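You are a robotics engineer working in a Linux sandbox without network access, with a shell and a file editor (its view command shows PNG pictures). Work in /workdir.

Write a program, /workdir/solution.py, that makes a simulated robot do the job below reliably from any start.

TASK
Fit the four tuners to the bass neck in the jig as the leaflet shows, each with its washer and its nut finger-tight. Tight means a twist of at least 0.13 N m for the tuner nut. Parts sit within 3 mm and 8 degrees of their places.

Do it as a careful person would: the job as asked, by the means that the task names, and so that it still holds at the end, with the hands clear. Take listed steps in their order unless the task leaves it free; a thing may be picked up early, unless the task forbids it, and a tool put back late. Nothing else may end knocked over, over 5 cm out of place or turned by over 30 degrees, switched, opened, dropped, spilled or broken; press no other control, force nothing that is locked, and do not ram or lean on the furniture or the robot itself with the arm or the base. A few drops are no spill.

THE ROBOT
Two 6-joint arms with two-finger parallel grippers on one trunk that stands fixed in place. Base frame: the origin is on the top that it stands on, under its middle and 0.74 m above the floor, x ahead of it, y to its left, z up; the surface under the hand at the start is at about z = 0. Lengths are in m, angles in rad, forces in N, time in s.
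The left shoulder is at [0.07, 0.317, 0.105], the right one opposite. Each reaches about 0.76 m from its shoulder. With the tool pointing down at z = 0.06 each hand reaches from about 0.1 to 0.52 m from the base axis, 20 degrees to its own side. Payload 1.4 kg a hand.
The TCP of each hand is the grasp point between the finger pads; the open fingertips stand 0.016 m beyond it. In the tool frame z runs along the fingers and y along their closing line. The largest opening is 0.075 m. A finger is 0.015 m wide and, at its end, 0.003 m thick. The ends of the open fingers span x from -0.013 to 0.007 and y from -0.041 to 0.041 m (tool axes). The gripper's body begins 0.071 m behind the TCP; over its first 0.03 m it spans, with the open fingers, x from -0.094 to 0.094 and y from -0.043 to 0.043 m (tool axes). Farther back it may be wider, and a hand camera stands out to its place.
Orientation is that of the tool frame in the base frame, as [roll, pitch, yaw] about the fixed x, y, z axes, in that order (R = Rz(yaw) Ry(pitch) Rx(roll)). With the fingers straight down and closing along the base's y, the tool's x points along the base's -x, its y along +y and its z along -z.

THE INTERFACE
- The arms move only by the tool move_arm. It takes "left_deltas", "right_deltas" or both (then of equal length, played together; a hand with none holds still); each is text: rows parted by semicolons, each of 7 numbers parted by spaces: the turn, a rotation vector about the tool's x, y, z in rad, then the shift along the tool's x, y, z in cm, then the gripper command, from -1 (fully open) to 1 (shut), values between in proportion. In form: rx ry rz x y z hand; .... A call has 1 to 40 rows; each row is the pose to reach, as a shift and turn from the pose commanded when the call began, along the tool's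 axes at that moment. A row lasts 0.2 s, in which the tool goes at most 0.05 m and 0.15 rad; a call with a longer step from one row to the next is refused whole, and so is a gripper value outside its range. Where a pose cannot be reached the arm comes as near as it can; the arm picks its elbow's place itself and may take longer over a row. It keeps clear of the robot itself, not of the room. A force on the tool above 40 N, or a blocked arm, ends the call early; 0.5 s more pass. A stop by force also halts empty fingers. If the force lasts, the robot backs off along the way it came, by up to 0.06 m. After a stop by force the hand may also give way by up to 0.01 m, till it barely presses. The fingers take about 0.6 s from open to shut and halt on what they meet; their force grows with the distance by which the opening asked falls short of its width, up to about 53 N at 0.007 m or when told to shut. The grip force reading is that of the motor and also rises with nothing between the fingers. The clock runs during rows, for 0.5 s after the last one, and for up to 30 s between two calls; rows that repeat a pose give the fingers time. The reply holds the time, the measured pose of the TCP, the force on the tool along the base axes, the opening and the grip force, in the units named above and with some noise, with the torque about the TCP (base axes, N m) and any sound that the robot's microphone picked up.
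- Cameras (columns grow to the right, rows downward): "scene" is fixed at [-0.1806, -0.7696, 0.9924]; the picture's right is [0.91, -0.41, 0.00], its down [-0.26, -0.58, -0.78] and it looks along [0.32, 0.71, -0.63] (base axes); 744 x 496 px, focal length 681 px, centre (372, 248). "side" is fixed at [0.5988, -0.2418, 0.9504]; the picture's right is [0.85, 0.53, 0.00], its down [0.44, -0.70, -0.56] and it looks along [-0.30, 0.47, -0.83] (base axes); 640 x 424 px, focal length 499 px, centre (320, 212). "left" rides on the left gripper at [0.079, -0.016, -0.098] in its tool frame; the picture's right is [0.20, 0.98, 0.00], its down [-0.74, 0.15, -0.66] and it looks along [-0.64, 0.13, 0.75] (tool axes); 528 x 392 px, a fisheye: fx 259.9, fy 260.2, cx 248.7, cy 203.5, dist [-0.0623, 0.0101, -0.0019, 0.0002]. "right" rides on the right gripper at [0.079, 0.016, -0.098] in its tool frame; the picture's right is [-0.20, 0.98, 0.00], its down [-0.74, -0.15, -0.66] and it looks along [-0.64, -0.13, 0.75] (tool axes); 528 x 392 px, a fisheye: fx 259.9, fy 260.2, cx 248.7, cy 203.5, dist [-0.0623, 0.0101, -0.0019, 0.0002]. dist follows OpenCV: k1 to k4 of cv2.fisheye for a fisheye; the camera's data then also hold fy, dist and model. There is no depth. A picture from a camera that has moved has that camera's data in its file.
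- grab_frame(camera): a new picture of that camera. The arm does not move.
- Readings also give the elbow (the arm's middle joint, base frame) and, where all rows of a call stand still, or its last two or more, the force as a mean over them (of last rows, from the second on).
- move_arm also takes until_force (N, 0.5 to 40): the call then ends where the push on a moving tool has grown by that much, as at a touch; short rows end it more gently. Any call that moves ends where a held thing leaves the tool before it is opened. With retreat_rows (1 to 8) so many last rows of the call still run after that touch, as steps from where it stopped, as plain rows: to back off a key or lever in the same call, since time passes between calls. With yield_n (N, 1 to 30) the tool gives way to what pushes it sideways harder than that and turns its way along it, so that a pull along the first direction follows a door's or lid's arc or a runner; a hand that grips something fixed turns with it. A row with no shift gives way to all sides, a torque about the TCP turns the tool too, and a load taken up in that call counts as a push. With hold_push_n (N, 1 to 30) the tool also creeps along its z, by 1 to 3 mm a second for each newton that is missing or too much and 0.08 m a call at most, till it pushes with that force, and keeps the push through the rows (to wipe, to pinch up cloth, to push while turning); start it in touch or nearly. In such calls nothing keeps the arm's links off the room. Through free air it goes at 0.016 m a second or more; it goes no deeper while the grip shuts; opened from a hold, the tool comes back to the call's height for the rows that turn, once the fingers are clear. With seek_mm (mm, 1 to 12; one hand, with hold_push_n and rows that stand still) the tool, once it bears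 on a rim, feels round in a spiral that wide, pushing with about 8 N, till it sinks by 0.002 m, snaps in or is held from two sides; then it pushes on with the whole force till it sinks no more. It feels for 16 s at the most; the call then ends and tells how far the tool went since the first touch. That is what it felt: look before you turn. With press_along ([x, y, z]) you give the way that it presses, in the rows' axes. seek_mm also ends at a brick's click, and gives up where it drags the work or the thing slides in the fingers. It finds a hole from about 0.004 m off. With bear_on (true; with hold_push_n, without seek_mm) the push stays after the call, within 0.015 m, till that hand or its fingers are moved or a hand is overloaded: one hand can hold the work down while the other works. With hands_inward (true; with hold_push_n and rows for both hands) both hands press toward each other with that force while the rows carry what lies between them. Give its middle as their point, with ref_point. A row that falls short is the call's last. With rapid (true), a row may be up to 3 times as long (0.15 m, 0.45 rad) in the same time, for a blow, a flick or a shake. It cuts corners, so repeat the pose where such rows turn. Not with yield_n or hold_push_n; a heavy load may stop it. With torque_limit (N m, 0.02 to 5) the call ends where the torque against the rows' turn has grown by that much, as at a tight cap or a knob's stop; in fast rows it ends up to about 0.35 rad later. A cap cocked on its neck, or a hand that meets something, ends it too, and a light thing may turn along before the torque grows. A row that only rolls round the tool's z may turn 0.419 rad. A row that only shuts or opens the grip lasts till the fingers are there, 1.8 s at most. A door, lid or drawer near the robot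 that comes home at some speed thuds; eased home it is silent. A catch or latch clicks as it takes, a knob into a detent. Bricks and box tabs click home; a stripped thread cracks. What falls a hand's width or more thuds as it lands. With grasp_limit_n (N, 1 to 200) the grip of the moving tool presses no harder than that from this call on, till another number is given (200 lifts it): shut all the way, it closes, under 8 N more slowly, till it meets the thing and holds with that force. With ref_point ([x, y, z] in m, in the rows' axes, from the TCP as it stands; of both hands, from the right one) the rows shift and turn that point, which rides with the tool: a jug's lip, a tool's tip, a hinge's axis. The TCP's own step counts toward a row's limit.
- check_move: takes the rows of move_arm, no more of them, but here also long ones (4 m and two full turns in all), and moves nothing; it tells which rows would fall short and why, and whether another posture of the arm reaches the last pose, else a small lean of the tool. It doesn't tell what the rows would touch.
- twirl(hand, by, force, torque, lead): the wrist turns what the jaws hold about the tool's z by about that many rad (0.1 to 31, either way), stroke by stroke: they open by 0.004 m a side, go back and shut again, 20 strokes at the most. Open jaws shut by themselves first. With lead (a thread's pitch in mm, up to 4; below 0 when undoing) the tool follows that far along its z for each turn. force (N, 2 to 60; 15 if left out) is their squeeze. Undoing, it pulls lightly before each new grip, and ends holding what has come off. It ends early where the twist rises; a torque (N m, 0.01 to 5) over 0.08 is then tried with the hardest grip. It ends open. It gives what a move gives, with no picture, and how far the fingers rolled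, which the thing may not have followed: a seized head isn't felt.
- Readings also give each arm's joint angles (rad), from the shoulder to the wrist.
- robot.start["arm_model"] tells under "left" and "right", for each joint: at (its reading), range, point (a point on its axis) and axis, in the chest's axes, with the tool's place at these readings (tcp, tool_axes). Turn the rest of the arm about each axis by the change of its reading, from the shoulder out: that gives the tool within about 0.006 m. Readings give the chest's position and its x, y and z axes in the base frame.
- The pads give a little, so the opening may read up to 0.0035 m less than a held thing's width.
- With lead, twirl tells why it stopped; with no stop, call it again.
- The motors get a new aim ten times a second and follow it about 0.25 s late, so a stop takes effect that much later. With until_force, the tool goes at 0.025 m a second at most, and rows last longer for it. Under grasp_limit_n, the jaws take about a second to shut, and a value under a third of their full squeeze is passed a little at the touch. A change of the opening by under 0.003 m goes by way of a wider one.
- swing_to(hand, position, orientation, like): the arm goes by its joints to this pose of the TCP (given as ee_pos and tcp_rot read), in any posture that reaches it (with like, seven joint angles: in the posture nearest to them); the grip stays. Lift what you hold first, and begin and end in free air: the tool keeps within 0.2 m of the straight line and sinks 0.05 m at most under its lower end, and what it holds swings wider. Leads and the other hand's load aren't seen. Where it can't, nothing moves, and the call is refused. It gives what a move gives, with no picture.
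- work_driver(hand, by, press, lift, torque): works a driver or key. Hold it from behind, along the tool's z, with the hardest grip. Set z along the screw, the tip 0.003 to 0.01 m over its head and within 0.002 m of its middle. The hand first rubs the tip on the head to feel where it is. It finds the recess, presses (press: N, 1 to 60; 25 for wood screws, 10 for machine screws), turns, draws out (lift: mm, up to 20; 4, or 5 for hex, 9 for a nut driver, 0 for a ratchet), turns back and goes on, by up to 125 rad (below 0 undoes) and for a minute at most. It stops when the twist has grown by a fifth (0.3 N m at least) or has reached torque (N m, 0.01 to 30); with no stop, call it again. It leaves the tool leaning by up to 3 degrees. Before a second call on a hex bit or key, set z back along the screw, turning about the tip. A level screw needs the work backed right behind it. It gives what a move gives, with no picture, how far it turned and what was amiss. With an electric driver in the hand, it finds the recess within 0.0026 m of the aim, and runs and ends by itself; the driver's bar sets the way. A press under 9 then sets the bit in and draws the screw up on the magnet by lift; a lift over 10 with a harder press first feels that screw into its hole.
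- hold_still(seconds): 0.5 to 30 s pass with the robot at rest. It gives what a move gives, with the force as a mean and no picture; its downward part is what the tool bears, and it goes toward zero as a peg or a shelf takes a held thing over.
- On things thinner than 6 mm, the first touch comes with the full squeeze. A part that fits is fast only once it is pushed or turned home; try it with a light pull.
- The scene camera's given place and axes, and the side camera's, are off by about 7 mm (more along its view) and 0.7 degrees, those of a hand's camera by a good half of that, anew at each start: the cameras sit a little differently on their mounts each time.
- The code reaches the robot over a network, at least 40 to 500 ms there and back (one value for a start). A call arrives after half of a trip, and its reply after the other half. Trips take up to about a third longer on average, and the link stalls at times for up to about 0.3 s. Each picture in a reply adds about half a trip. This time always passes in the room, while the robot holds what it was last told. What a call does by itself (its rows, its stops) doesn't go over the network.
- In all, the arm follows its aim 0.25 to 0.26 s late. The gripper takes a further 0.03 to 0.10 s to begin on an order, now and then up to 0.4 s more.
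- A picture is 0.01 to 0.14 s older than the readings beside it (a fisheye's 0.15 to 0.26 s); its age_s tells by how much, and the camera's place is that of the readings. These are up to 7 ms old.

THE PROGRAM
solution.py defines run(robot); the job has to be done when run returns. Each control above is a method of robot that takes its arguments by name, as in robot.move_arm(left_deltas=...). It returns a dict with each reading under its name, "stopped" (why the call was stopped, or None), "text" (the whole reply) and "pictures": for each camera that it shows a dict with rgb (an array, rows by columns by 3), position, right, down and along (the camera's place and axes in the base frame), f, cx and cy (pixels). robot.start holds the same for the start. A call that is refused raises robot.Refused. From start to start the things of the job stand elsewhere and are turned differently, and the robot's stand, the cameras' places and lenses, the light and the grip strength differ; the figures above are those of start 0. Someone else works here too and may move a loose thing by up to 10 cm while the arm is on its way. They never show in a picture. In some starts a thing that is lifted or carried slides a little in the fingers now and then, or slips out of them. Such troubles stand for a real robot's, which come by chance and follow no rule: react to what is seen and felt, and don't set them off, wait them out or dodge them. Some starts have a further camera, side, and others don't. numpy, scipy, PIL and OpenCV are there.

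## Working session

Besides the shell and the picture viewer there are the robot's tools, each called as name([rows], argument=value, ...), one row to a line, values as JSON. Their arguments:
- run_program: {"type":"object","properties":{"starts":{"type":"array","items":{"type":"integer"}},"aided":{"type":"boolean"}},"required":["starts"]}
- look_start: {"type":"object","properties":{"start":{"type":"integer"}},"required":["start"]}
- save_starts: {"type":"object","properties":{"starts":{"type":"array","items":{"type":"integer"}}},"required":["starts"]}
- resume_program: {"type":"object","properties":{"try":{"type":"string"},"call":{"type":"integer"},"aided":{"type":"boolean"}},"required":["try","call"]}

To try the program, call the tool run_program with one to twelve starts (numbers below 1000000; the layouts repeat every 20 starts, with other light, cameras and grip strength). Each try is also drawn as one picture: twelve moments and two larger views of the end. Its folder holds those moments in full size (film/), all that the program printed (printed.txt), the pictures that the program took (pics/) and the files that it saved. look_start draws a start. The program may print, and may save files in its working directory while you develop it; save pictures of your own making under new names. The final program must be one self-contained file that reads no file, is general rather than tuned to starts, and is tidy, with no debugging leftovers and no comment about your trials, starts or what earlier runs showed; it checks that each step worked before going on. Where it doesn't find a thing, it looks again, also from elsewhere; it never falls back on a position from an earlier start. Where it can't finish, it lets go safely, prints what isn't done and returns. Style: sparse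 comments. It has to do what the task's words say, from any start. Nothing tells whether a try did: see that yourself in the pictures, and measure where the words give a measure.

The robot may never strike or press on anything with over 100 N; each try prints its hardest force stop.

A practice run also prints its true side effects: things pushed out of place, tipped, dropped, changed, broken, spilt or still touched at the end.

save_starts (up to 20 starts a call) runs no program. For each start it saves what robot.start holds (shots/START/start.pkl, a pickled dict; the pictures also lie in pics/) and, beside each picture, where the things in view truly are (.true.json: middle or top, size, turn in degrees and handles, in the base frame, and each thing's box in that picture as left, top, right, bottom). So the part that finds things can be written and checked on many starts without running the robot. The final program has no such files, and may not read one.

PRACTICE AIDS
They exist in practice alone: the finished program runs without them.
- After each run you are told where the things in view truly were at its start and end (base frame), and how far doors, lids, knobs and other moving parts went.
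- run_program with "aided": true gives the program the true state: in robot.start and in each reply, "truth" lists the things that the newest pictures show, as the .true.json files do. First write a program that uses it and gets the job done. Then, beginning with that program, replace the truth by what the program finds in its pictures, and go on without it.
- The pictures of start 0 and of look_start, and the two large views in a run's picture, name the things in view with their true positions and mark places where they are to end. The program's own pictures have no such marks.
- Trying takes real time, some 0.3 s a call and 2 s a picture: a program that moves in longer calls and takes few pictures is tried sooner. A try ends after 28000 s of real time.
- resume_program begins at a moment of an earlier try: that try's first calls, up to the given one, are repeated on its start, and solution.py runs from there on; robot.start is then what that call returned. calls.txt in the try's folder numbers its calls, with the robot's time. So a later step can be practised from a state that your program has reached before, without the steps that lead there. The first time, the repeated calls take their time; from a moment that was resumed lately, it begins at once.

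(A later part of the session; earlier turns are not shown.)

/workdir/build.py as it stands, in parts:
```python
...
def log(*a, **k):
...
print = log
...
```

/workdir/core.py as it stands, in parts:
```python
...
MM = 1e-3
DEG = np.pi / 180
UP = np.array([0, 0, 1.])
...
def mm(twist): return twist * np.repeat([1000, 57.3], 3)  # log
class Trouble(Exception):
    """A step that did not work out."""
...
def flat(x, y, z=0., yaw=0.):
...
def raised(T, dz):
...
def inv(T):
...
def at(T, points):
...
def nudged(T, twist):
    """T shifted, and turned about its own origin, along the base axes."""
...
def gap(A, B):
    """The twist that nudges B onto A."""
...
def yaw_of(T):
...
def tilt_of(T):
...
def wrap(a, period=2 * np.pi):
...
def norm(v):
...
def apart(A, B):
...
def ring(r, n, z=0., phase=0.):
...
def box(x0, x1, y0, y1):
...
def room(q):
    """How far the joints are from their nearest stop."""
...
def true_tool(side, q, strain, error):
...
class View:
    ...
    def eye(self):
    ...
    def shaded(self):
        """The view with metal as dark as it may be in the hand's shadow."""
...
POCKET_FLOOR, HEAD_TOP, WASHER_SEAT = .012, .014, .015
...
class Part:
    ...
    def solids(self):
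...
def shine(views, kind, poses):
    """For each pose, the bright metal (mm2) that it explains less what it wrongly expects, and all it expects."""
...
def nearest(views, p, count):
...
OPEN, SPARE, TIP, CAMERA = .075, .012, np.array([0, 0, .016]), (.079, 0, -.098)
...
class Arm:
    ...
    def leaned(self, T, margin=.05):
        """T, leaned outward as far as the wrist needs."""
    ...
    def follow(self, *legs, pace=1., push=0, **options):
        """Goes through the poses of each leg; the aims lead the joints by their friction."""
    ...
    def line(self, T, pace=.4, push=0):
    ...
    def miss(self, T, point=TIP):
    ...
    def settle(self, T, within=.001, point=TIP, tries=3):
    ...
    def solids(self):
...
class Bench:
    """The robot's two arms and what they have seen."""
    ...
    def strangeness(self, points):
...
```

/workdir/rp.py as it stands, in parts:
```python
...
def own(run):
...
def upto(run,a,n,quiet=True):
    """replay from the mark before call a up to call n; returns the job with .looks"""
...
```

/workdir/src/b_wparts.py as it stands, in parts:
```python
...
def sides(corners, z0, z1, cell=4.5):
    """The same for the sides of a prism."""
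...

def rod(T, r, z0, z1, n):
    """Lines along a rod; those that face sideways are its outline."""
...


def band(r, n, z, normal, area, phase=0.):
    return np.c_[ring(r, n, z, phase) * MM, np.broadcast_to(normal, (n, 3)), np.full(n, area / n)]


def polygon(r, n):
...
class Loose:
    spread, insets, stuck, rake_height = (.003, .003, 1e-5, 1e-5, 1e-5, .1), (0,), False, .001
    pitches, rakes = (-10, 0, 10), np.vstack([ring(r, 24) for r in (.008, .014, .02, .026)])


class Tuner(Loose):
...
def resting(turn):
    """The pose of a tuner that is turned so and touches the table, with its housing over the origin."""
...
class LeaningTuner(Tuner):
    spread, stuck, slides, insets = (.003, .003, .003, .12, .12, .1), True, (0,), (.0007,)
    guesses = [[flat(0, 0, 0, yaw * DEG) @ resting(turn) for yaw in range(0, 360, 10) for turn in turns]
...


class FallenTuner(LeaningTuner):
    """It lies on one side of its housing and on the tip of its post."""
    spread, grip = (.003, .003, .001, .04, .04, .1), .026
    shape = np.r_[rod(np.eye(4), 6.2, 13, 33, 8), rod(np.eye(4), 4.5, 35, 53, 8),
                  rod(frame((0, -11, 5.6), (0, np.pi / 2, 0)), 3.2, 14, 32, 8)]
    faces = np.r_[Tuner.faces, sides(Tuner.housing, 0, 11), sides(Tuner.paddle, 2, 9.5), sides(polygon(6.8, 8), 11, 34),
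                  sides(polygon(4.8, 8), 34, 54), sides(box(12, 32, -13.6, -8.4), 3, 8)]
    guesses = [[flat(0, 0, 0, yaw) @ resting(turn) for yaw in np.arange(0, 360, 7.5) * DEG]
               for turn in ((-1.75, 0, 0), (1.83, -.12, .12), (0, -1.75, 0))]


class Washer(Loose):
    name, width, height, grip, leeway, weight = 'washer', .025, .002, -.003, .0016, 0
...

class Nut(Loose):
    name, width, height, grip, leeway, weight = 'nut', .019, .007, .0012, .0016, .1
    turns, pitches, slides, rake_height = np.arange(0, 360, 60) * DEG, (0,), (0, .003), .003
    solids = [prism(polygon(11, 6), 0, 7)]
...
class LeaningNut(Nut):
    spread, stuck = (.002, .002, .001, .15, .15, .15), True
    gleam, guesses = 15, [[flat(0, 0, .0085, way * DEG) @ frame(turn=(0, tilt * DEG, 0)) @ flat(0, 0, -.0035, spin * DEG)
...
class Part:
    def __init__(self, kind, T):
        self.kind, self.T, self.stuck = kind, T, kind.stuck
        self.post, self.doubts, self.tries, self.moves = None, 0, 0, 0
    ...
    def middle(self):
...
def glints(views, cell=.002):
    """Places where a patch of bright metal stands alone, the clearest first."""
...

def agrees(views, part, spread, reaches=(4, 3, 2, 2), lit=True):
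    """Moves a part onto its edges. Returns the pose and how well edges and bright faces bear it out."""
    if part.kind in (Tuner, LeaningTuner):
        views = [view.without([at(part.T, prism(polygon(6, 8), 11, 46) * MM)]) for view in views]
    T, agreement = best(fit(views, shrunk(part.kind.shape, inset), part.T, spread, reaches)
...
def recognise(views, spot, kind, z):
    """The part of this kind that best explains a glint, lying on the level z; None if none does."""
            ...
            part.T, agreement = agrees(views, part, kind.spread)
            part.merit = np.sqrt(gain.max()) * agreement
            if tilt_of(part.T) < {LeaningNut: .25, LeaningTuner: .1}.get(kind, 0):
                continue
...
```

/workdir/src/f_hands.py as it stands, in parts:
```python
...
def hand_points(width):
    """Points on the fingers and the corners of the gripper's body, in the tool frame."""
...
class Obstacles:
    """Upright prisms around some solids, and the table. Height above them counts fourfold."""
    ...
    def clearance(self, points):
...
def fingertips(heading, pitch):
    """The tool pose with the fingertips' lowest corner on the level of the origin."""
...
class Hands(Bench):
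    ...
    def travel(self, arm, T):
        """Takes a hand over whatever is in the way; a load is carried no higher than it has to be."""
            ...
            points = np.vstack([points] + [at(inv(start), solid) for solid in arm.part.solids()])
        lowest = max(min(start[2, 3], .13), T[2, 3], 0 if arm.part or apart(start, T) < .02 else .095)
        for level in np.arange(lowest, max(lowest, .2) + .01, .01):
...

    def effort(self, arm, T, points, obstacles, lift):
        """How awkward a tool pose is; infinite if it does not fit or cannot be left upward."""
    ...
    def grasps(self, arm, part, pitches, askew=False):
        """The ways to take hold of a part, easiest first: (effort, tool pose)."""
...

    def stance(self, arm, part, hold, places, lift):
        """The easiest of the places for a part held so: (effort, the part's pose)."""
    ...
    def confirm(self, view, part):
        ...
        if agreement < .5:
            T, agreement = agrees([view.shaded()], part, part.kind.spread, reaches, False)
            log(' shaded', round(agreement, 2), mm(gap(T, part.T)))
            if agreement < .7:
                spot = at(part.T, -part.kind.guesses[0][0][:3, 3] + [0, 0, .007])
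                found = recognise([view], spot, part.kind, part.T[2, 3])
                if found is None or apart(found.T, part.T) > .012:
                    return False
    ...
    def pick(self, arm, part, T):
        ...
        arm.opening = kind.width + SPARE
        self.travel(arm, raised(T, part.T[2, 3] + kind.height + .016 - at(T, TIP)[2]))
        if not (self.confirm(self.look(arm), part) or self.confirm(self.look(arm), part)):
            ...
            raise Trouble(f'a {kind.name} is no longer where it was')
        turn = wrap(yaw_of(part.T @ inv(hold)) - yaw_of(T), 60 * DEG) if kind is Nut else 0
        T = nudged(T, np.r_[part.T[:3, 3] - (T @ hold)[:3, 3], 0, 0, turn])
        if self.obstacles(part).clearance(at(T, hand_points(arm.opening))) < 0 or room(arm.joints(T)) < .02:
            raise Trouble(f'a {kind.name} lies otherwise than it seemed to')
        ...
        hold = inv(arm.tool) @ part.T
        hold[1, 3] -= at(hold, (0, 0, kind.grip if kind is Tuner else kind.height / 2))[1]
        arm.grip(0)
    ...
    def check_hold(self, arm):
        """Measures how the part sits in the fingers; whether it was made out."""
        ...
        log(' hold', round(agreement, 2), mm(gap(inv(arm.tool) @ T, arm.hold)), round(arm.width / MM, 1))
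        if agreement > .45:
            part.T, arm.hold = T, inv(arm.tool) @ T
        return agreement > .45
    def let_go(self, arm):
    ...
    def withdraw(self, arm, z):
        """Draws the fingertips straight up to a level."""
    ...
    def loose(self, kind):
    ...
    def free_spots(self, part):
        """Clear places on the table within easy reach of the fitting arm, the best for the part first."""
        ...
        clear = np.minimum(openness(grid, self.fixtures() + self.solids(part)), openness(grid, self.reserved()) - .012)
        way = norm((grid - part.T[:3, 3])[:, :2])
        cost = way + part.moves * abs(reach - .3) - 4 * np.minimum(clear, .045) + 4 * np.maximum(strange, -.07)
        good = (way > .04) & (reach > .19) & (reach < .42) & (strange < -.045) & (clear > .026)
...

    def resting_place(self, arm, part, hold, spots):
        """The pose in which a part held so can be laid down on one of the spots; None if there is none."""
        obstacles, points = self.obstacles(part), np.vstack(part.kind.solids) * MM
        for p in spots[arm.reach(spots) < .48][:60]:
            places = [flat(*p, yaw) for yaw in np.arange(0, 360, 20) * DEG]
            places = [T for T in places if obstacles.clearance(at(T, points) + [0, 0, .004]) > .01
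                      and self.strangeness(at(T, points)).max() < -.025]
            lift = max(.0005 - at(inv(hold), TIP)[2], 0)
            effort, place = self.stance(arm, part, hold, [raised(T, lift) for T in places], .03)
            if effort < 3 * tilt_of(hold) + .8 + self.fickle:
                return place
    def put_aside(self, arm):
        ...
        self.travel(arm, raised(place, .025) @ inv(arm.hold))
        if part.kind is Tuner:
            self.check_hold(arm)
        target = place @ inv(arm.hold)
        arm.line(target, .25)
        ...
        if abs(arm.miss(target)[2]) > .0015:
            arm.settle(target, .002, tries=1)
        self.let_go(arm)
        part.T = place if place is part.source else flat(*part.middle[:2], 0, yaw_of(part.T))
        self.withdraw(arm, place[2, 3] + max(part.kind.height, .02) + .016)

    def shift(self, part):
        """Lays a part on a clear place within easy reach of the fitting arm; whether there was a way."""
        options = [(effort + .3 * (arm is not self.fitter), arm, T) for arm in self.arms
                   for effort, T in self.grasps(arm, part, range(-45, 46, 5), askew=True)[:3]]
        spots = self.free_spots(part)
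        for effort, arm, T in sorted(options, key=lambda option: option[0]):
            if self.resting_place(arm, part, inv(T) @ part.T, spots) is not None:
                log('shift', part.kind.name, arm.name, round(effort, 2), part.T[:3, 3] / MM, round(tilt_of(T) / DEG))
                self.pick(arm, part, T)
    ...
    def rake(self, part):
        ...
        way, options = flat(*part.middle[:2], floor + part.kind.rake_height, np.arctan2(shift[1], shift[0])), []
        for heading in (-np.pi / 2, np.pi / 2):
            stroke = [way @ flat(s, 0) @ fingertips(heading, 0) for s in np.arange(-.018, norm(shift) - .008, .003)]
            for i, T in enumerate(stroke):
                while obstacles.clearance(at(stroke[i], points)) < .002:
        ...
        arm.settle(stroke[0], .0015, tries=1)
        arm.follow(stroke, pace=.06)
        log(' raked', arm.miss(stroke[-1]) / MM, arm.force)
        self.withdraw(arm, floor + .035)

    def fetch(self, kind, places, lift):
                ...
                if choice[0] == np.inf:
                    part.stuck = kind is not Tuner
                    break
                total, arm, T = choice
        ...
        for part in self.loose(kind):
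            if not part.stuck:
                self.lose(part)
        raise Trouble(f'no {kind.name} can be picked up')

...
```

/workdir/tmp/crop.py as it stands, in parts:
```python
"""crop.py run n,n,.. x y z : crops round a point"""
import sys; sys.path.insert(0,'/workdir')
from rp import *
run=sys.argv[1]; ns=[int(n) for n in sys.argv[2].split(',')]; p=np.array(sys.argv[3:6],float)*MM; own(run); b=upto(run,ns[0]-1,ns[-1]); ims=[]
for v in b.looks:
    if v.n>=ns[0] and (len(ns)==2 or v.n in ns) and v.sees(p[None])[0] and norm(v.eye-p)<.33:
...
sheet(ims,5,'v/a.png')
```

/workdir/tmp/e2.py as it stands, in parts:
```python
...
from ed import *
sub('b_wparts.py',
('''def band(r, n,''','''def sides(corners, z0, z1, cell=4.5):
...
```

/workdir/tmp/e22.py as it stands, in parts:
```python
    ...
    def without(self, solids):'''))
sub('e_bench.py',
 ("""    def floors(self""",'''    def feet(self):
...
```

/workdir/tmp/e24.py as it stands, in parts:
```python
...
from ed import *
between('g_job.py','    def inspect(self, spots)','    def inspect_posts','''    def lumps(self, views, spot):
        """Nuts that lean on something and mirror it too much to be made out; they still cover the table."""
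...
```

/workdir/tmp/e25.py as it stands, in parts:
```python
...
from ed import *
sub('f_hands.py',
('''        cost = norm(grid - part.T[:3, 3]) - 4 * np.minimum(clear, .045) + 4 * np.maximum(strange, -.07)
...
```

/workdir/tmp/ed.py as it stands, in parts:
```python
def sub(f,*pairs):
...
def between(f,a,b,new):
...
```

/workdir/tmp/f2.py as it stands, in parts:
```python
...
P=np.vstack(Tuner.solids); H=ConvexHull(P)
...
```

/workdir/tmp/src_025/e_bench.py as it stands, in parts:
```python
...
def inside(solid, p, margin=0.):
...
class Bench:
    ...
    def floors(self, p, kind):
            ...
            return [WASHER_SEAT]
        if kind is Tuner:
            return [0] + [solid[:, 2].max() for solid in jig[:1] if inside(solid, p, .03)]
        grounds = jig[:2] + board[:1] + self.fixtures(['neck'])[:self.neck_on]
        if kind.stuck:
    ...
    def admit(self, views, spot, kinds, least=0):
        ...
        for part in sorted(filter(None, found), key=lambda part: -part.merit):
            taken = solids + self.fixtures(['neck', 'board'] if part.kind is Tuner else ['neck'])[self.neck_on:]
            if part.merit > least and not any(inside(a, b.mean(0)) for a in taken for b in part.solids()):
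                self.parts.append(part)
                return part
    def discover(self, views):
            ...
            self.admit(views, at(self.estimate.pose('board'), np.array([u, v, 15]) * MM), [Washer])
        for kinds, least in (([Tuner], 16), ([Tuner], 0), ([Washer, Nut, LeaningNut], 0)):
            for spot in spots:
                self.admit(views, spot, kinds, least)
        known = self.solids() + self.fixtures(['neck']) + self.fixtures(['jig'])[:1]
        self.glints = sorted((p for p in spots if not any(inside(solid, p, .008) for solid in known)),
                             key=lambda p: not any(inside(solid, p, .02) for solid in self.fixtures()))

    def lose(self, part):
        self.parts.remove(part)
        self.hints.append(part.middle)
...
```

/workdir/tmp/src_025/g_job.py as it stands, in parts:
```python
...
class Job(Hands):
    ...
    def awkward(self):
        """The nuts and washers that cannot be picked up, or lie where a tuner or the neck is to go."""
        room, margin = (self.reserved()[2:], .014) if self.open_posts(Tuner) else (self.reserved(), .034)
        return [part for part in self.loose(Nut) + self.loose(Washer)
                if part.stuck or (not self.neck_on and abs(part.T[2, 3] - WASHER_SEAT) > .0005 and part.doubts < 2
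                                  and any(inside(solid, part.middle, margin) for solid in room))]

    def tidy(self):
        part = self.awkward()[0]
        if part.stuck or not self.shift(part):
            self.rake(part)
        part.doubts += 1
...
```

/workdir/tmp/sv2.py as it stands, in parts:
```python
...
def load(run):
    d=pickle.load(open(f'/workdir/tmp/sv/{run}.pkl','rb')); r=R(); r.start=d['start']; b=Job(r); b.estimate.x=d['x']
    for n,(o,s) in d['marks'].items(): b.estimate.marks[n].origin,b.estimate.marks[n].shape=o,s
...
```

View /workdir/v/a.png

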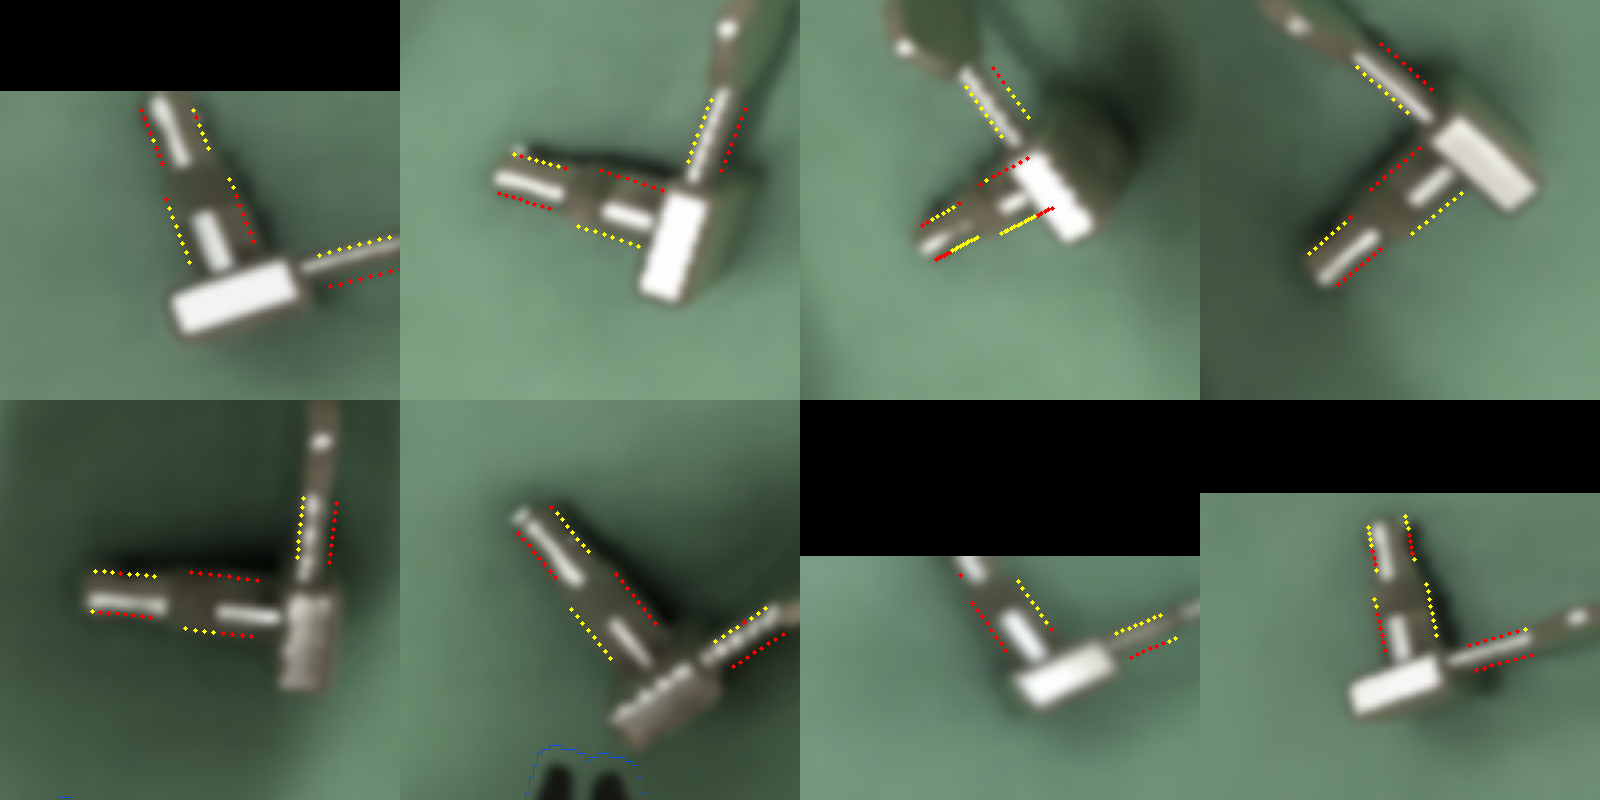

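```bash
cd /workdir; export OMP_NUM_THREADS=1 OPENBLAS_NUM_THREADS=1; cat > tmp/f3.py <<'E'
import sys; sys.path.insert(0,'/workdir')
from rp import *
run='025_start65'; own(run)
adm=core.Bench.admit
def admit(self,views,spot,kinds,least=0):
    p=adm(self,views,spot,kinds,least)
    if p and p.kind.name=='tuner':
        pts=np.vstack(p.solids()); vs=core.nearest(views,spot,3)
        g,t=core.shine(vs,p.kind,p.T[None])
        print(self.robot.n,p.T[:3,3]*1000,'merit',round(p.merit,1),'views',len(vs),'strange',round(self.strangeness(pts).max()*1000),round(self.strangeness(pts).mean()*1000),'gain',g,t)
    return p
core.Bench.admit=admit
for a,n in ((0,45),(88,126),(228,273),(302,335),(390,419),(520,549)):
    upto(run,a,n)
E
python tmp/f3.py; sed -n '/^\[19[0-9] /,/^\[32[0-9] /p' runs/025_start66/log.txt | grep -v " look " | cut -c1-200 | head -70; python tmp/crop.py 025_start66 196,250 284 -75 4
```

```text
32 [365.4 250.7  -0. ] merit 24.5 views 3 strange -155 -175 gain [735.7] [794.9]
32 [335.  160.4  -0. ] merit 22.9 views 3 strange -152 -192 gain [726.6] [824.8]
32 [362.6 393.8   0. ] merit 25.4 views 2 strange -49 -77 gain [711.5] [771.3]
32 [252.  347.9   0. ] merit 20.5 views 3 strange -91 -120 gain [633.4] [679.8]
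121 [552.3 -94.6   0. ] merit 13.1 views 2 strange 26 -1 gain [474.4] [488.8]
121 [102.8  67.2  -0. ] merit 8.9 views 1 strange -48 -76 gain [216.8] [716.8]
243 [325.9 247.3  -0. ] merit 24.7 views 2 strange -179 -202 gain [704.4] [772.1]
327 [123.9 108.4  -0. ] merit 14.0 views 1 strange -58 -79 gain [776.4] [927.]
414 [72.2 37.  -0. ] merit 9.6 views 1 strange -17 -45 gain [278.7] [375.5]
414 [551.9 -95.6  -0. ] merit 14.6 views 2 strange 24 -2 gain [587.2] [623.5]
544 [ 558.3 -100.2   -0. ] merit 14.8 views 1 strange 32 4 gain [560.7] [578.8]
[190 500]  confirm nut 0.96 [ 0.1 -0.   0.   0.  -0.  -2.1]
[191 503]  down [-0.3  1.   1. ] [0.  0.5 1. ]
[192 504]  grip nut 18.0 [-0.5  0.5  0.3] [0.5 1.1 2.9]
[194 506]  hold 0.6 [-0.   0.2  0.  -0.   0.1 -0.6] 18.0
[194 506]  to [170.   0.   0.]
[196 513]  put [0.8 1.2 1.3] [0.8 0.3 0.6]
[199 518] MARK tidy
[199 518] rake Nut right 15.92 [284.1 -75.1   3.5] [ 9.8 10.   0. ] [17, 14, 11, 11, 11, 4, 3, 3]
[203 534]  settle [0.6 0.2 0.3] [0.1 2.2 0.6 0.2 0.6 0.4]
[204 538]  raked [-3.9 -4.4  4.3] [-0.8 -2.   1.1]
[206 542] MARK tidy
[206 542] seek [284.1 -75.1   3.5]
[213 561] MARK seek
[213 561] parts W[ 337 -108   16] W[337 -67  16] W[337 -27  16] W[337  13  16] N[249 133  13] N[171   1   4] N[188 -60   3] N[285 -74   3]
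[213 561] rake Nut right 14.96 [285.1 -73.8   3.5] [ 9.8 10.   0. ] [14, 14, 11, 11, 11, 3, 3, 3]
[217 577]  settle [-1.1 -0.6  0.5] [ 0.   1.   1.3  1.3  0.1 -1. ]
[218 582]  raked [-3.5 -4.9  4.5] [-2.4 -2.3  2.2]
[220 586] MARK tidy
[220 586] seek [285.1 -73.8   3.5]
[227 605] MARK seek
[227 605] parts W[ 337 -108   16] W[337 -67  16] W[337 -27  16] W[337  13  16] N[249 133  13] N[171   1   4] N[188 -60   3] N[286 -73   3]
[227 605] shift nut left 4.34 [286.  -72.9  -0. ] 35
[230 621]  confirm nut 0.79 [ 1.1  0.3  0.  -0.   0.   0.5]
[231 624]  down [ 0.5 -0.9  3.8] [ 0.6 -0.4  0.2]
[232 628]  settle [ 1.4 -0.2  1.7] [-0.5  0.1  2.  -1.5 -0.1  0.6]
[233 632]  settle [ 0.9 -0.1  1.8] [-0.7 -1.1  1.1 -1.1  0.1  1.5]
[234 633]  grip nut 0.0 [ 2.3 -1.8  9.1] [-0.1  0.5  0.8]
[234 633] Trouble: the fingers missed a nut.
[237 638] MARK recover
[237 638] seek [287.1 -72.7   3.5]
[245 666] MARK seek
[245 666] parts W[ 337 -108   16] W[337 -67  16] W[337 -27  16] W[337  13  16] N[249 133  13] N[171   1   4] N[188 -60   3] N[282 -76   3]
[245 666] rake Nut right 14.09 [282.2 -75.9   3.5] [13.2  4.6  0. ] [11, 11, 11, 11, 11, 8, 3, 3]
[249 679]  settle [-0.   1.1  0.9] [ 0.5  0.5  0.2  1.6  0.3 -0.3]
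[250 684]  raked [-3.7 -1.2  4.6] [-1.8 -1.3  1.7]
[252 687] MARK tidy
[252 687] seek [282.2 -75.9   3.5]
[259 707] MARK seek
[259 707] parts W[ 337 -108   16] W[337 -67  16] W[337 -27  16] W[337  13  16] N[249 133  13] N[171   1   4] N[188 -60   3] N[284 -76   3]
[259 707] rake Nut right 15.93 [283.7 -76.    3.5] [11.7  7.7  0. ] [17, 11, 11, 11, 11, 8, 3, 3]
[263 721]  settle [-0.1 -0.1 -0.6] [ 0.3  1.6 -0.2  1.9 -0.  -0.2]
[264 726]  raked [-3.4 -2.4  4.6] [-2.8 -1.5  0.1]
[266 729] MARK tidy
[266 729] seek [283.7 -76.    3.5]
[273 750] MARK seek
[273 750] parts W[ 337 -108   16] W[337 -67  16] W[337 -27  16] W[337  13  16] N[249 133  13] N[171   1   4] N[188 -60   3] N[286 -76   3]
[273 750] rake Nut right 16.46 [285.9 -75.6   3.5] [ 9.3 10.5  0. ] [17, 17, 14, 11, 4, 4, 3, 3]
[277 766]  settle [ 0.5 -0.3  0.3] [-0.3  1.9 -1.   2.4 -0.2 -1.4]
[278 770]  raked [-12.8 -14.7  13.7] [-2.9 -5.6  9.2]
[280 774] MARK tidy
[280 774] seek [285.9 -75.6   3.5]
[287 792] MARK seek
[287 792] parts W[ 337 -108   16] W[337 -67  16] W[337 -27  16] W[337  13  16] N[249 133  13] N[171   1   4] N[188 -60   3] N[286 -76   3]
[287 792] rake Nut right 11.11 [285.9 -75.6   3.5] [7.6 2.5 0. ] [11, 11, 11, 11, 3, 3]
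[291 806]  settle [-0.1  0.8  0.3] [ 0.3  1.1 -0.6  1.5 -0.2 -2. ]
[292 810]  raked [-3.  -1.1  4.6] [-2.2 -0.9  1.8]
[294 813] MARK tidy
[294 813] seek [285.9 -75.6   3.5]
[301 834] MARK seek
[301 834] parts W[ 337 -108   16] W[337 -67  16] W[337 -27  16] W[337  13  16] N[249 133  13] N[171   1   4] N[188 -60   3] N[286 -76   3]
[301 834] rake Nut right 16.32 [286.4 -75.8   3.5] [ 9.2 10.5  0. ] [17, 17, 14, 11, 4, 4, 3, 3]
[305 851]  settle [-0.4 -0.  -0.1] [ 0.   1.3 -0.4  1.6 -1.1 -2.9]
[306 856]  raked [-2.8 -4.6  4.6] [-1.7 -2.   2.2]
[308 860] MARK tidy
[308 860] seek [286.4 -75.8   3.5]
[315 879] MARK seek
[315 879] parts W[ 337 -108   16] W[337 -67  16] W[337 -27  16] W[337  13  16] N[249 133  13] N[171   1   4] N[188 -60   3] N[287 -74   3]
[315 879] shift nut left 4.32 [287.  -73.9  -0. ] 35
[318 895]  confirm nut 0.78 [ 1.1  0.4  0.  -0.   0.  -0.2]
[319 898]  down [-0.9  0.7  0.6] [-0.6 -0.6  1.5]
```

View /workdir/v/a.png

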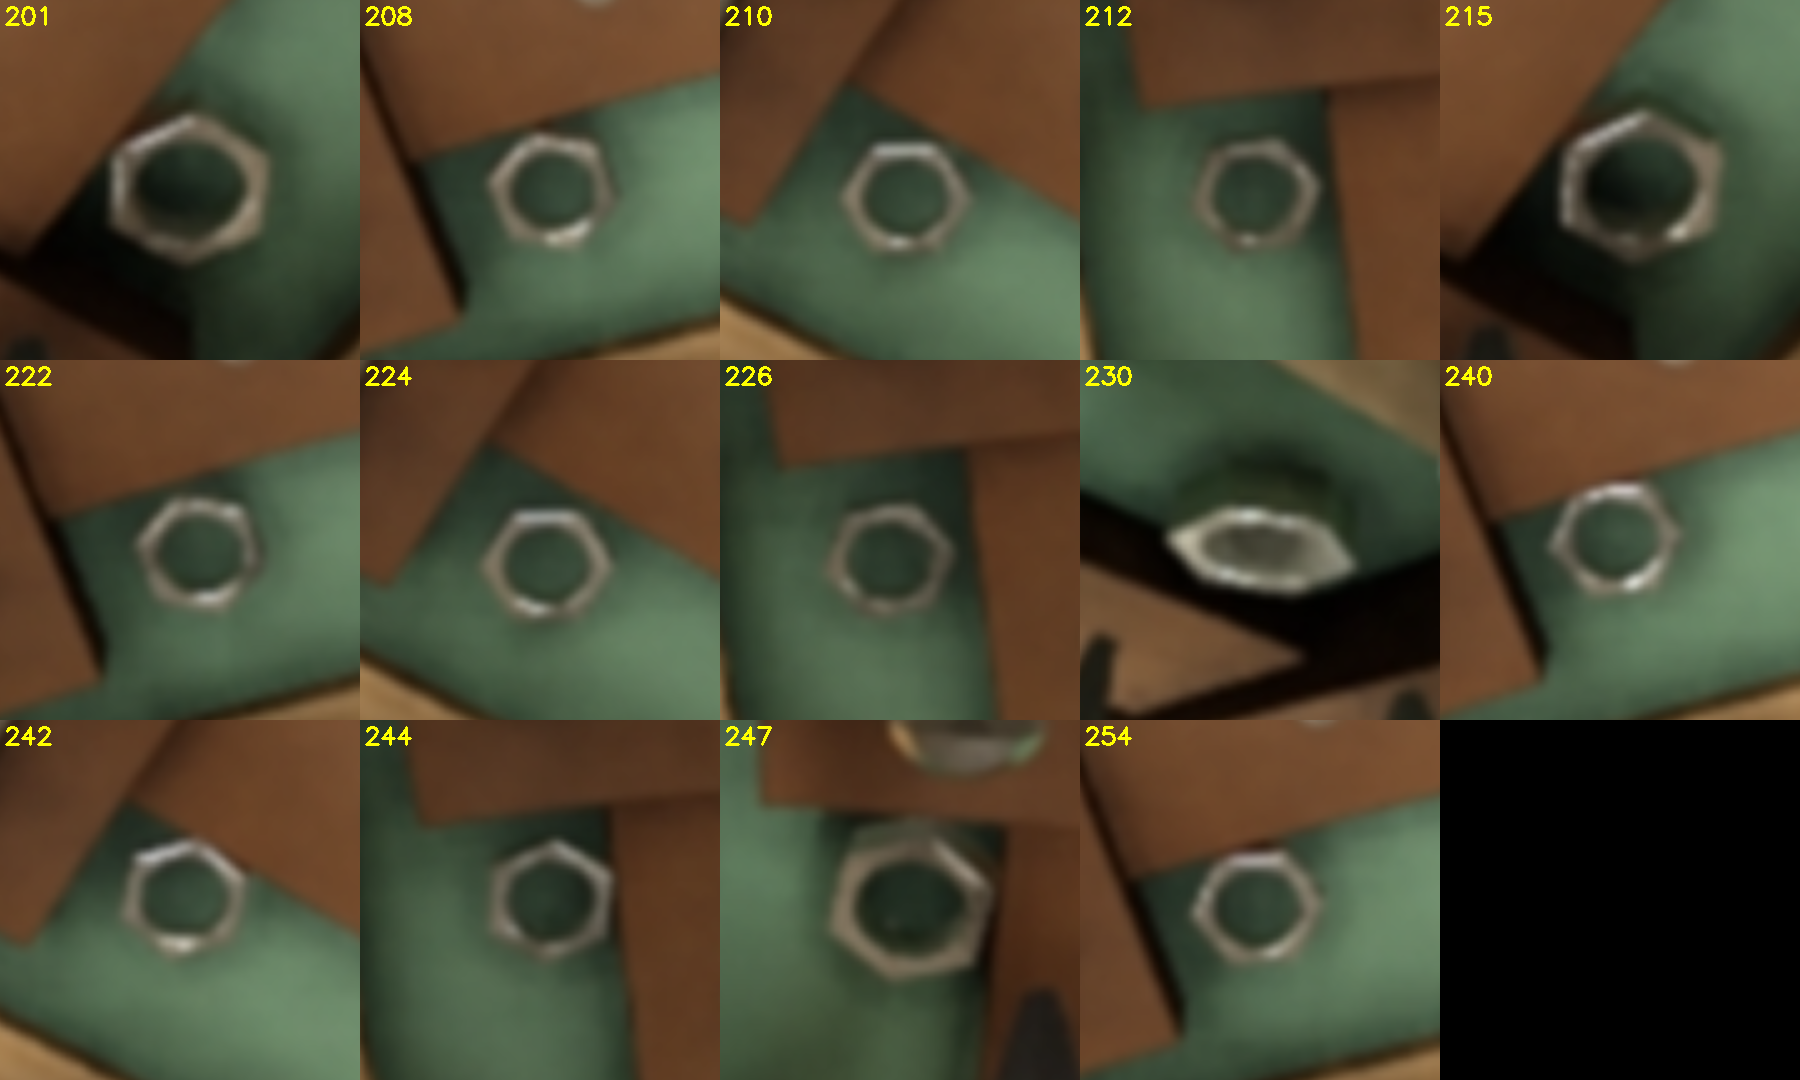

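```bash
cd /workdir; export OMP_NUM_THREADS=1 OPENBLAS_NUM_THREADS=1; cat > tmp/e3.py <<'E'
import sys; sys.path.insert(0,'/workdir/tmp')
from ed import *
between('b_wparts.py','def rod(','def band(','')
between('b_wparts.py','class FallenTuner','class Washer','''class FallenTuner(LeaningTuner):
    """It lies on one side of its housing and on the tip of its post."""
    faces = np.r_[Tuner.faces, sides(Tuner.housing, 0, 11), sides(Tuner.paddle, 2, 9.5), sides(polygon(6.8, 8), 11, 34),
                  sides(polygon(4.8, 8), 34, 54), sides(box(12, 32, -13.6, -8.4), 3, 8)]
    gleam, guesses = 280, [[flat(0, 0, 0, yaw) @ resting(turn) for yaw in np.arange(0, 360, 7.5) * DEG]
                           for turn in ((-1.74, 0, 0), (1.85, -.25, 0), (0, -1.74, 0))]


''')
sub('b_wparts.py',
("""    spread, insets, stuck, rake_height = (.003, .003, 1e-5, 1e-5, 1e-5, .1), (0,), False, .001
    pitches, rakes = (-10, 0, 10), np.vstack([ring(r, 24) for r in (.008, .014, .02, .026)])
""","""    spread, insets, pitches, stuck = (.003, .003, 1e-5, 1e-5, 1e-5, .1), (0,), (-10, 0, 10), False
    rakes, rake_height = np.vstack([ring(r, 24) for r in (.008, .014, .02, .026)]), .001
"""),
("""(0,), (0, .003), .003""","""(0,), (0, .003), .0045"""),
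("""    spread, stuck = (.002, .002, .001, .15, .15, .15), True""","""    spread, stuck, rake_height = (.002, .002, .001, .15, .15, .15), True, .003"""),
("""spread, stuck, slides, insets = (.003, .003, .003, .12, .12, .1), True, (0,), (.0007,)""","""spread, stuck, grip, slides, insets = (.003, .003, .003, .12, .12, .1), True, .026, (0,), (.0007,)"""),
("""        self.kind, self.T, self.stuck = kind, T, kind.stuck""","""        self.kind, self.T, self.source, self.stuck = kind, T, T, kind.stuck"""),
("""def agrees(views""","""def gleaming(views, part):
    \"\"\"Slides a part onto the bright metal. Returns the pose and how well that bears it out.\"\"\"
    T = part.T
    for step in (.002, .001, .0005):
        poses = np.array([nudged(T, step * np.r_[x, y, 0, 0, 0, 25 * a]) for x, y, a in product(range(-2, 3), repeat=3)])
        gain, total = shine(views, part.kind, poses)
        T = poses[gain.argmax()]
    return T, gain.max() / max(total[gain.argmax()], part.kind.gleam)


def agrees(views"""),
("""    if part.kind in (Tuner, LeaningTuner):
""","""    if part.kind is FallenTuner:
        return gleaming(views, part)
    if issubclass(part.kind, Tuner):
"""),
("""            part.merit = np.sqrt(gain.max()) * agreement
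""","""            part.source, part.merit = part.T, np.sqrt(gain.max()) * agreement * (.85 if kind is LeaningTuner else 1)
"""))
sub('e_bench.py',
("""        if kind is Tuner:
            return [0] + [solid[:, 2].max() for solid in jig[:1] if inside(solid, p, .03)]
""","""        if issubclass(kind, Tuner):
            return [0] + [solid[:, 2].max() for solid in jig[:2] if inside(solid, p, .015)]
"""),
("""    def admit(self""","""    def possible(self, part):
        \"\"\"Whether a part can lie so: on the table or borne by the jig, and not inside anything.\"\"\"
        solids, kind = part.solids(), part.kind
        taken = self.solids() + self.fixtures(['neck', 'board'] if kind is Tuner else ['neck'])[self.neck_on:]
        if issubclass(kind, Tuner):
            points = np.vstack(solids)
            borne = points[:, 2].min() < .006 or any(inside(solid, solids[0].mean(0)) for solid in self.fixtures())
            if not borne or self.strangeness(points).max() > .012:
                return False
        return not any(inside(a, b.mean(0)) for a in taken for b in solids)

    def admit(self"""),
("""            taken = solids + self.fixtures(['neck', 'board'] if part.kind is Tuner else ['neck'])[self.neck_on:]
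            if part.merit > least and not any(inside(a, b.mean(0)) for a in taken for b in part.solids()):
""","""            if part.merit > least and self.possible(part):
"""),
("""        for kinds, least in (([Tuner], 16), ([Tuner], 0), ([Washer, Nut, LeaningNut], 0)):
            for spot in spots:
                self.admit(views, spot, kinds, least)
""","""        for spot in spots:
            self.admit(views, spot, [Tuner], 17)
        for spot in spots:
            lacking = sum(issubclass(part.kind, Tuner) for part in self.parts) < 4
            self.admit(views, spot, [Tuner] + [LeaningTuner, FallenTuner] * lacking)
        for spot in spots:
            self.admit(views, spot, [Washer, Nut, LeaningNut])
"""))
between('f_hands.py',"        lowest = max(min(start[2, 3], .13)","    def effort(",'''        heights = np.array([start[2, 3], T[2, 3]])
        lowest = min(*heights, .13) if arm.part else max(min(heights[0], .13), heights[1], .095 * (apart(start, T) > .02))
        count = 3 + int(apart(start, T) / .02 + norm(gap(start, T)[3:]) / .3)
        ways, needs = [], np.zeros(count, int)
        for level in np.arange(lowest, max(*heights, .2) + .01, .01):
            ends = [arm.leaned(raised(P, max(level - P[2, 3], -bool(arm.part)))) for P in (start, T)]
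            joints = np.linspace(*map(arm.joints, ends), count)
            ways.append([true_tool(arm.side, q, np.zeros(6), self.estimate.x[arm.slots]) for q in joints])
            blocked = np.array([room(q) < .03 or obstacles.clearance(at(tool, points) - [0, 0, .008]) < .012
                                for q, tool in zip(joints, ways[-1])])
            if arm.part:
                blocked[[0, -1]] |= level < np.minimum(heights, .13) - .005
            needs[blocked] = len(ways)
            if not blocked.any():
                break
        if arm.part:
            steps = np.maximum(abs(np.arange(count) - np.arange(count)[:, None]) - 1, 0)
            way = [ways[min(need, len(ways) - 1)][i] for i, need in enumerate((needs - 2 * steps).max(1))]
            log(' carry', [round(P[2, 3] / MM) for P in way])
        else:
            way = ends
        arm.follow(way[:1], way[1:], [T])

''')
sub('f_hands.py',
("""    def stance(self""","""    def post_grasps(self, part, leans):
        \"\"\"The ways to take a tuner across its slanting post, leaning toward the tip: (effort, arm, tool pose).\"\"\"
        obstacles = Obstacles(self.fixtures() + self.solids(part) + part.solids()[:2])
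        points, p = hand_points(part.kind.width + SPARE), at(part.T, (0, 0, part.kind.grip))
        place = flat(*p[:2], max(p[2] - .008, part.solids()[0][:, 2].min() + .0015), np.arctan2(*part.T[1::-1, 2]))
        found = [(self.effort(arm, T, points, obstacles, .05) + .3 * (arm is not self.fitter), arm, T)
                 for arm, lean in product(self.arms, np.array(leans) * DEG)
                 for T in (place @ fingertips(0, -lean), place @ fingertips(np.pi, lean))]
        return sorted((option for option in found if option[0] < np.inf), key=lambda option: option[0])

    def stance(self"""),
("""            T, agreement = agrees([view.shaded()], part, part.kind.spread, reaches, False)
            log(' shaded', round(agreement, 2), mm(gap(T, part.T)))
            if agreement < .7:
                spot = at(part.T, -part.kind.guesses[0][0][:3, 3] + [0, 0, .007])
                found = recognise([view], spot, part.kind, part.T[2, 3])
""","""            T, agreement = agrees([view.shaded()], part, part.kind.spread, reaches, False)
            log(' shaded', round(agreement, 2), mm(gap(T, part.T)))
            if agreement < .7:
                spot = at(part.T, -part.kind.guesses[0][0][:3, 3] + [0, 0, .007])
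                found = None if part.kind.stuck else recognise([view], spot, part.kind, part.T[2, 3])
"""),
("""        self.travel(arm, raised(T, part.T[2, 3] + kind.height + .016 - at(T, TIP)[2]))""",
 """        self.travel(arm, raised(T, np.vstack(part.solids())[:, 2].max() + .016 - at(T, TIP)[2]))"""),
("""        turn = wrap(yaw_of(part.T @ inv(hold)) - yaw_of(T), 60 * DEG) if kind is Nut else 0
        T = nudged(T, np.r_[part.T[:3, 3] - (T @ hold)[:3, 3], 0, 0, turn])
""","""        held = (0, 0, kind.grip if issubclass(kind, Tuner) else kind.height / 2)
        turn = wrap(gap(part.T, T @ hold)[5], 60 * DEG) if kind in (Nut, FallenTuner) else 0
        T = nudged(T, np.r_[at(part.T, held) - at(T @ hold, held), 0, 0, turn])
"""),
("""at(hold, (0, 0, kind.grip if kind is Tuner else kind.height / 2))[1]""","""at(hold, held)[1]"""),
("""        if agreement > .45:
            part.T, arm.hold""","""        if agreement > .45 and part.kind is not FallenTuner:
            part.T, arm.hold"""),
("""        way = norm((grid - part.T[:3, 3])[:, :2])
""","""        for glint in self.glints:
            clear = np.minimum(clear, norm((grid - glint)[:, :2]) - .025)
        way = norm((grid - part.T[:3, 3])[:, :2])
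"""),
("""    def resting_place(""","""    def posture(self, part, hold):
        \"\"\"How a part held so is set down: a tuner upright enough to fall on its base, or else as it lay.\"\"\"
        axis, over = np.cross(UP, hold[2, :3]), tilt_of(hold) - 45 * DEG
        if not part.kind.stuck or (over < 0 and hold[2, 2] < 0):
            return flat(0, 0, max(.0005 - at(inv(hold), TIP)[2], 0))
        if over < 26 * DEG and hold[2, 2] < 0:
            return resting(axis / norm(axis) * over)
        return resting(gap(part.source, np.eye(4))[3:])

    def resting_place("""),
("""        obstacles, points = self.obstacles(part), np.vstack(part.kind.solids) * MM
        for p in spots[arm.reach(spots) < .48][:60]:
            places = [flat(*p, yaw) for yaw in np.arange(0, 360, 20) * DEG]
            places = [T for T in places if obstacles.clearance(at(T, points) + [0, 0, .004]) > .01
                      and self.strangeness(at(T, points)).max() < -.025]
            lift = max(.0005 - at(inv(hold), TIP)[2], 0)
            effort, place = self.stance(arm, part, hold, [raised(T, lift) for T in places], .03)
""","""        obstacles, points, posture = self.obstacles(part), np.vstack(part.kind.solids) * MM, self.posture(part, hold)
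        for p in spots[arm.reach(spots) < .48][:60]:
            places = [flat(*p, yaw) @ posture for yaw in np.arange(0, 360, 20) * DEG]
            places = [T for T in places if obstacles.clearance(at(T, points) + [0, 0, .004]) > .01
                      and self.strangeness(at(T, points)).max() < -.025
                      and (T[2, 2] > .5 or self.post_grasps(Part(part.kind, T), [40], part))]
            effort, place = self.stance(arm, part, hold, places, .03)
"""),
("def post_grasps(self, part, leans):","def post_grasps(self, part, leans, skip):"),
("self.fixtures() + self.solids(part) + part.solids()[:2])","self.fixtures() + self.solids(skip) + part.solids()[:2])"),
("""        if part.kind is Tuner:
            self.check_hold(arm)
        target""","""        if issubclass(part.kind, Tuner):
            self.check_hold(arm)
        target"""),
("""            arm.settle(target, .002, tries=1)
        self.let_go(arm)
        part.T = place if place is part.source else flat(*part.middle[:2], 0, yaw_of(part.T))
        self.withdraw(arm, place[2, 3] + max(part.kind.height, .02) + .016)
""","""            arm.settle(target, .002, tries=1)
        if arm.miss(target)[2] > .008 and place is not part.source:
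            self.glints.append(place[:3, 3])
            arm.line(raised(arm.tool, .02))
            raise Trouble(f'something lies where a {part.kind.name} is to be put down')
        self.let_go(arm)
        part.T = place if place is part.source or part.kind.stuck else flat(*part.middle[:2], 0, yaw_of(part.T))
        self.withdraw(arm, place[2, 3] + max(part.kind.height, .02) + .016)
        if part.kind.stuck:
            self.lose(part)
"""),
("""        options = [(effort + .3 * (arm is not self.fitter), arm, T) for arm in self.arms
                   for effort, T in self.grasps(arm, part, range(-45, 46, 5), askew=True)[:3]]
        spots = self.free_spots(part)
        for effort, arm, T in sorted(options, key=lambda option: option[0]):
""","""        if part.kind is FallenTuner:
            options = self.post_grasps(part, (40, 35), part) + self.post_grasps(part, range(-30, 21, 10), part)[:4]
        elif part.kind is LeaningTuner:
            options = self.post_grasps(part, range(-20, 41, 10), part)
        else:
            options = sorted(((effort + .3 * (arm is not self.fitter), arm, T) for arm in self.arms
                              for effort, T in self.grasps(arm, part, range(-45, 46, 5), askew=True)[:3]),
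                             key=lambda option: option[0])
        spots = self.free_spots(part)
        for effort, arm, T in options:
"""),
("""log('shift', part.kind.name,""","""log('shift', part.kind.__name__,"""),
("""        for heading in (-np.pi / 2, np.pi / 2):
            stroke = [way @ flat(s, 0) @ fingertips(heading, 0) for s in np.arange(-.018, norm(shift) - .008, .003)]
""","""        by_hole = part.kind is Nut
        for heading in np.array(range(0, 360, 45) if by_hole else (-90, 90)) * DEG:
            reach = np.arange(0, norm(shift) + .003, .003) if by_hole else np.arange(-.018, norm(shift) - .008, .003)
            stroke = [way @ flat(s, 0) @ fingertips(heading, 0) @ flat(-.001 * by_hole, 0) for s in reach]
"""),
("""        arm.follow(stroke, pace=.06)
""","""        arm.follow(stroke, pace=.06)
        if by_hole:
            arm.settle(stroke[-1], tries=1)
"""))
sub('g_job.py',
('''        """The nuts and washers that cannot be picked up, or lie where a tuner or the neck is to go."""''',
 '''        """The parts that cannot be picked up as they lie, or are where a tuner or the neck is to go."""'''),
("""        return [part for part in self.loose(Nut) + self.loose(Washer)
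                if part.stuck or (not self.neck_on and abs(part.T[2, 3] - WASHER_SEAT) > .0005 and part.doubts < 2
                                  and any(inside(solid, part.middle, margin) for solid in room))]
""","""        return [part for part in self.loose(Tuner) if part.stuck and not part.doubts] + [
            part for part in self.loose(Nut) + self.loose(Washer)
            if part.stuck or (not self.neck_on and abs(part.T[2, 3] - WASHER_SEAT) > .0005 and part.doubts < 2
                              and any(inside(solid, part.middle, margin) for solid in room))]
"""),
("""        if part.stuck or not self.shift(part):
""","""        if issubclass(part.kind, Tuner):
            self.shift(part)
        elif part.stuck or not self.shift(part):
"""))
sub('f_hands.py',("""            if not part.stuck:
                self.lose(part)
""","""            if kind is Tuner or not part.stuck:
                self.lose(part)
"""),
("""                    part.stuck = kind is not Tuner
""","""                    part.stuck = kind is not Tuner
"""))
E
python tmp/e3.py; python build.py; sed -i "s/if r: ims+=.*/if r: ims+=[crop(draw(v,[],4),v,r.middle,4,50) for v in vs]/" tmp/f2.py; python tmp/f2.py | grep -v None | tail -8; cat build.py; cat tmp/sv2.py; ls tmp/*.pkl | head -50
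```

```text
[-100.    0.    0.] 161 [  -0.  -157.1   -0. ] com height 17.2
[-100.    0.    0.] 161 [  -0.  -157.1   -0. ] com height 17.2
[-14. -99.   0.] 214 [155.5 -22.6   0. ] com height 16.127319291217308
[-14. -99.   0.] 314 [155.5 -22.6   0. ] com height 16.127319291217308
360 130
[91, 93, 95] [142.  66.  11.] FallenTuner (19.4, array([154.3,  73. ,  14.2]), array([130.9,  62.6,   9.8]), 80, 0.79) 2.2
[142, 144, 146] [150.  66.  11.] FallenTuner (18.5, array([153.8,  73. ,  14.2]), array([130.4,  62.6,   9.8]), 80, 0.76) 2.7
[104, 115] [144.  70.  11.] FallenTuner (20.0, array([153.8,  72.5,  14.2]), array([130.2,  62.4,   9.8]), 80, 0.8) 2.0
import glob,sys
def source(): return '\n\n'.join(open(f).read().rstrip('\n')+'\n' for f in sorted(glob.glob('/workdir/src/*.py')))
DEV='''

import sys, traceback
sys.path.insert(0, '/workdir')
import tap
_run, _log, _say = run, None, print
np.set_printoptions(precision=1, suppress=True, linewidth=170, legacy='1.25')
def log(*a, **k):
    _say(f'[{_tap.n} {_tap.t:.0f}]', *a, file=_log, flush=True)
print = log
def mark(job, what):
    job.call('hold_still', seconds=.5)
    tap.dump(job, globals(), f'ck_{_tap.t:.1f}.pkl')
    log('MARK', what)
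def run(robot):
    global _tap, _log
    import os
    _tap, _log = tap.Tap(robot), open('log.txt', 'w')
    try:
        if _tap.t > 1:
            name = tap.checkpoint_for(_tap.t, os.getcwd().split('start')[-1])
            open('from.txt', 'w').write(name)
            tap.undump(name, globals(), _tap).work()
        else:
            _run(_tap)
        log('END')
    except Exception:
        log(traceback.format_exc())
'''
def final():
    import ast,re
    text=source(); lines=text.split('\n'); drop=set()
    for node in ast.walk(ast.parse(text)):
        if isinstance(node,ast.Expr) and isinstance(node.value,ast.Call) and getattr(node.value.func,'id','') in ('log','mark'):
            drop|=set(range(node.lineno-1,node.end_lineno))
    text='\n'.join(l for i,l in enumerate(lines) if i not in drop and not l.endswith('# log'))
    text=re.sub(r'\n{4,}','\n\n\n',text); ast.parse(text)
    assert not re.search(r'(?<![\w.])(log|mark|mm)\(',text)
    return text
if __name__=='__main__':
    open('/workdir/core.py','w').write(source())
    if 'dev' in sys.argv: open('/workdir/solution.py','w').write(source()+DEV)
    if 'final' in sys.argv: open('/workdir/solution.py','w').write(final())
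import sys,re,time,glob; sys.path.insert(0,'/workdir')
from viz import *
import core,pickle
np.set_printoptions(precision=1,suppress=True,linewidth=190,legacy='1.25')
class R: pass
def load(run):
    d=pickle.load(open(f'/workdir/tmp/sv/{run}.pkl','rb')); r=R(); r.start=d['start']; b=Job(r); b.estimate.x=d['x']
    for n,(o,s) in d['marks'].items(): b.estimate.marks[n].origin,b.estimate.marks[n].shape=o,s
    views=[]
    for p,T,c in d['views']: v=View(p); v.T,v.clear=T,c; views.append(v)
    return b,views
def score(run,b):
    st=int(run.split('start')[1])%20; W=toworld(st,{'neck':b.estimate.pose('neck')}); out=[]; used=set()
    for name,kind in (('bass tuner',Tuner),('tuner washer',Washer),('tuner nut',Nut)):
        for t in truth(st,name):
            c=at(W,t['centre']); C=[(norm((at(p.T,(.0205,-.006,0)) if kind is Tuner else p.middle)[:2]-c[:2]),i) for i,p in enumerate(b.parts) if issubclass(p.kind,kind)]
            d,i=min(C,default=(9,0))
            if d>.011: out.append(f'MISS {kind.name} {c/MM} z{t["centre"][2]}')
            else: used.add(i)
    out+=[f'FALSE {p.kind.__name__} {p.middle/MM} {p.merit:.1f}' for i,p in enumerate(b.parts) if i not in used]
    return out
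if __name__=='__main__':
  for run in sys.argv[1:]:
    b,views=load(run); t=time.time(); b.discover(views); print(run,f'{time.time()-t:.0f}s',[round(p.merit,1) for p in b.parts if p.kind is Tuner],*score(run,b),flush=True)
tmp/chk.pkl
tmp/ev_29.pkl
tmp/ev_33.pkl
tmp/ev_34.pkl
tmp/ev_35.pkl
tmp/ev_36.pkl
tmp/ev_37.pkl
tmp/f65.pkl
tmp/lean.pkl
tmp/log.pkl
tmp/lu.pkl
tmp/sv_008_start0.pkl
tmp/sv_008_start1.pkl
tmp/sv_008_start10.pkl
tmp/sv_008_start14.pkl
tmp/sv_008_start19.pkl
tmp/sv_008_start2.pkl
tmp/sv_008_start3.pkl
tmp/sv_008_start4.pkl
tmp/sv_008_start5.pkl
tmp/sv_008_start6.pkl
tmp/sv_008_start8.pkl
tmp/sv_008_start9.pkl
```

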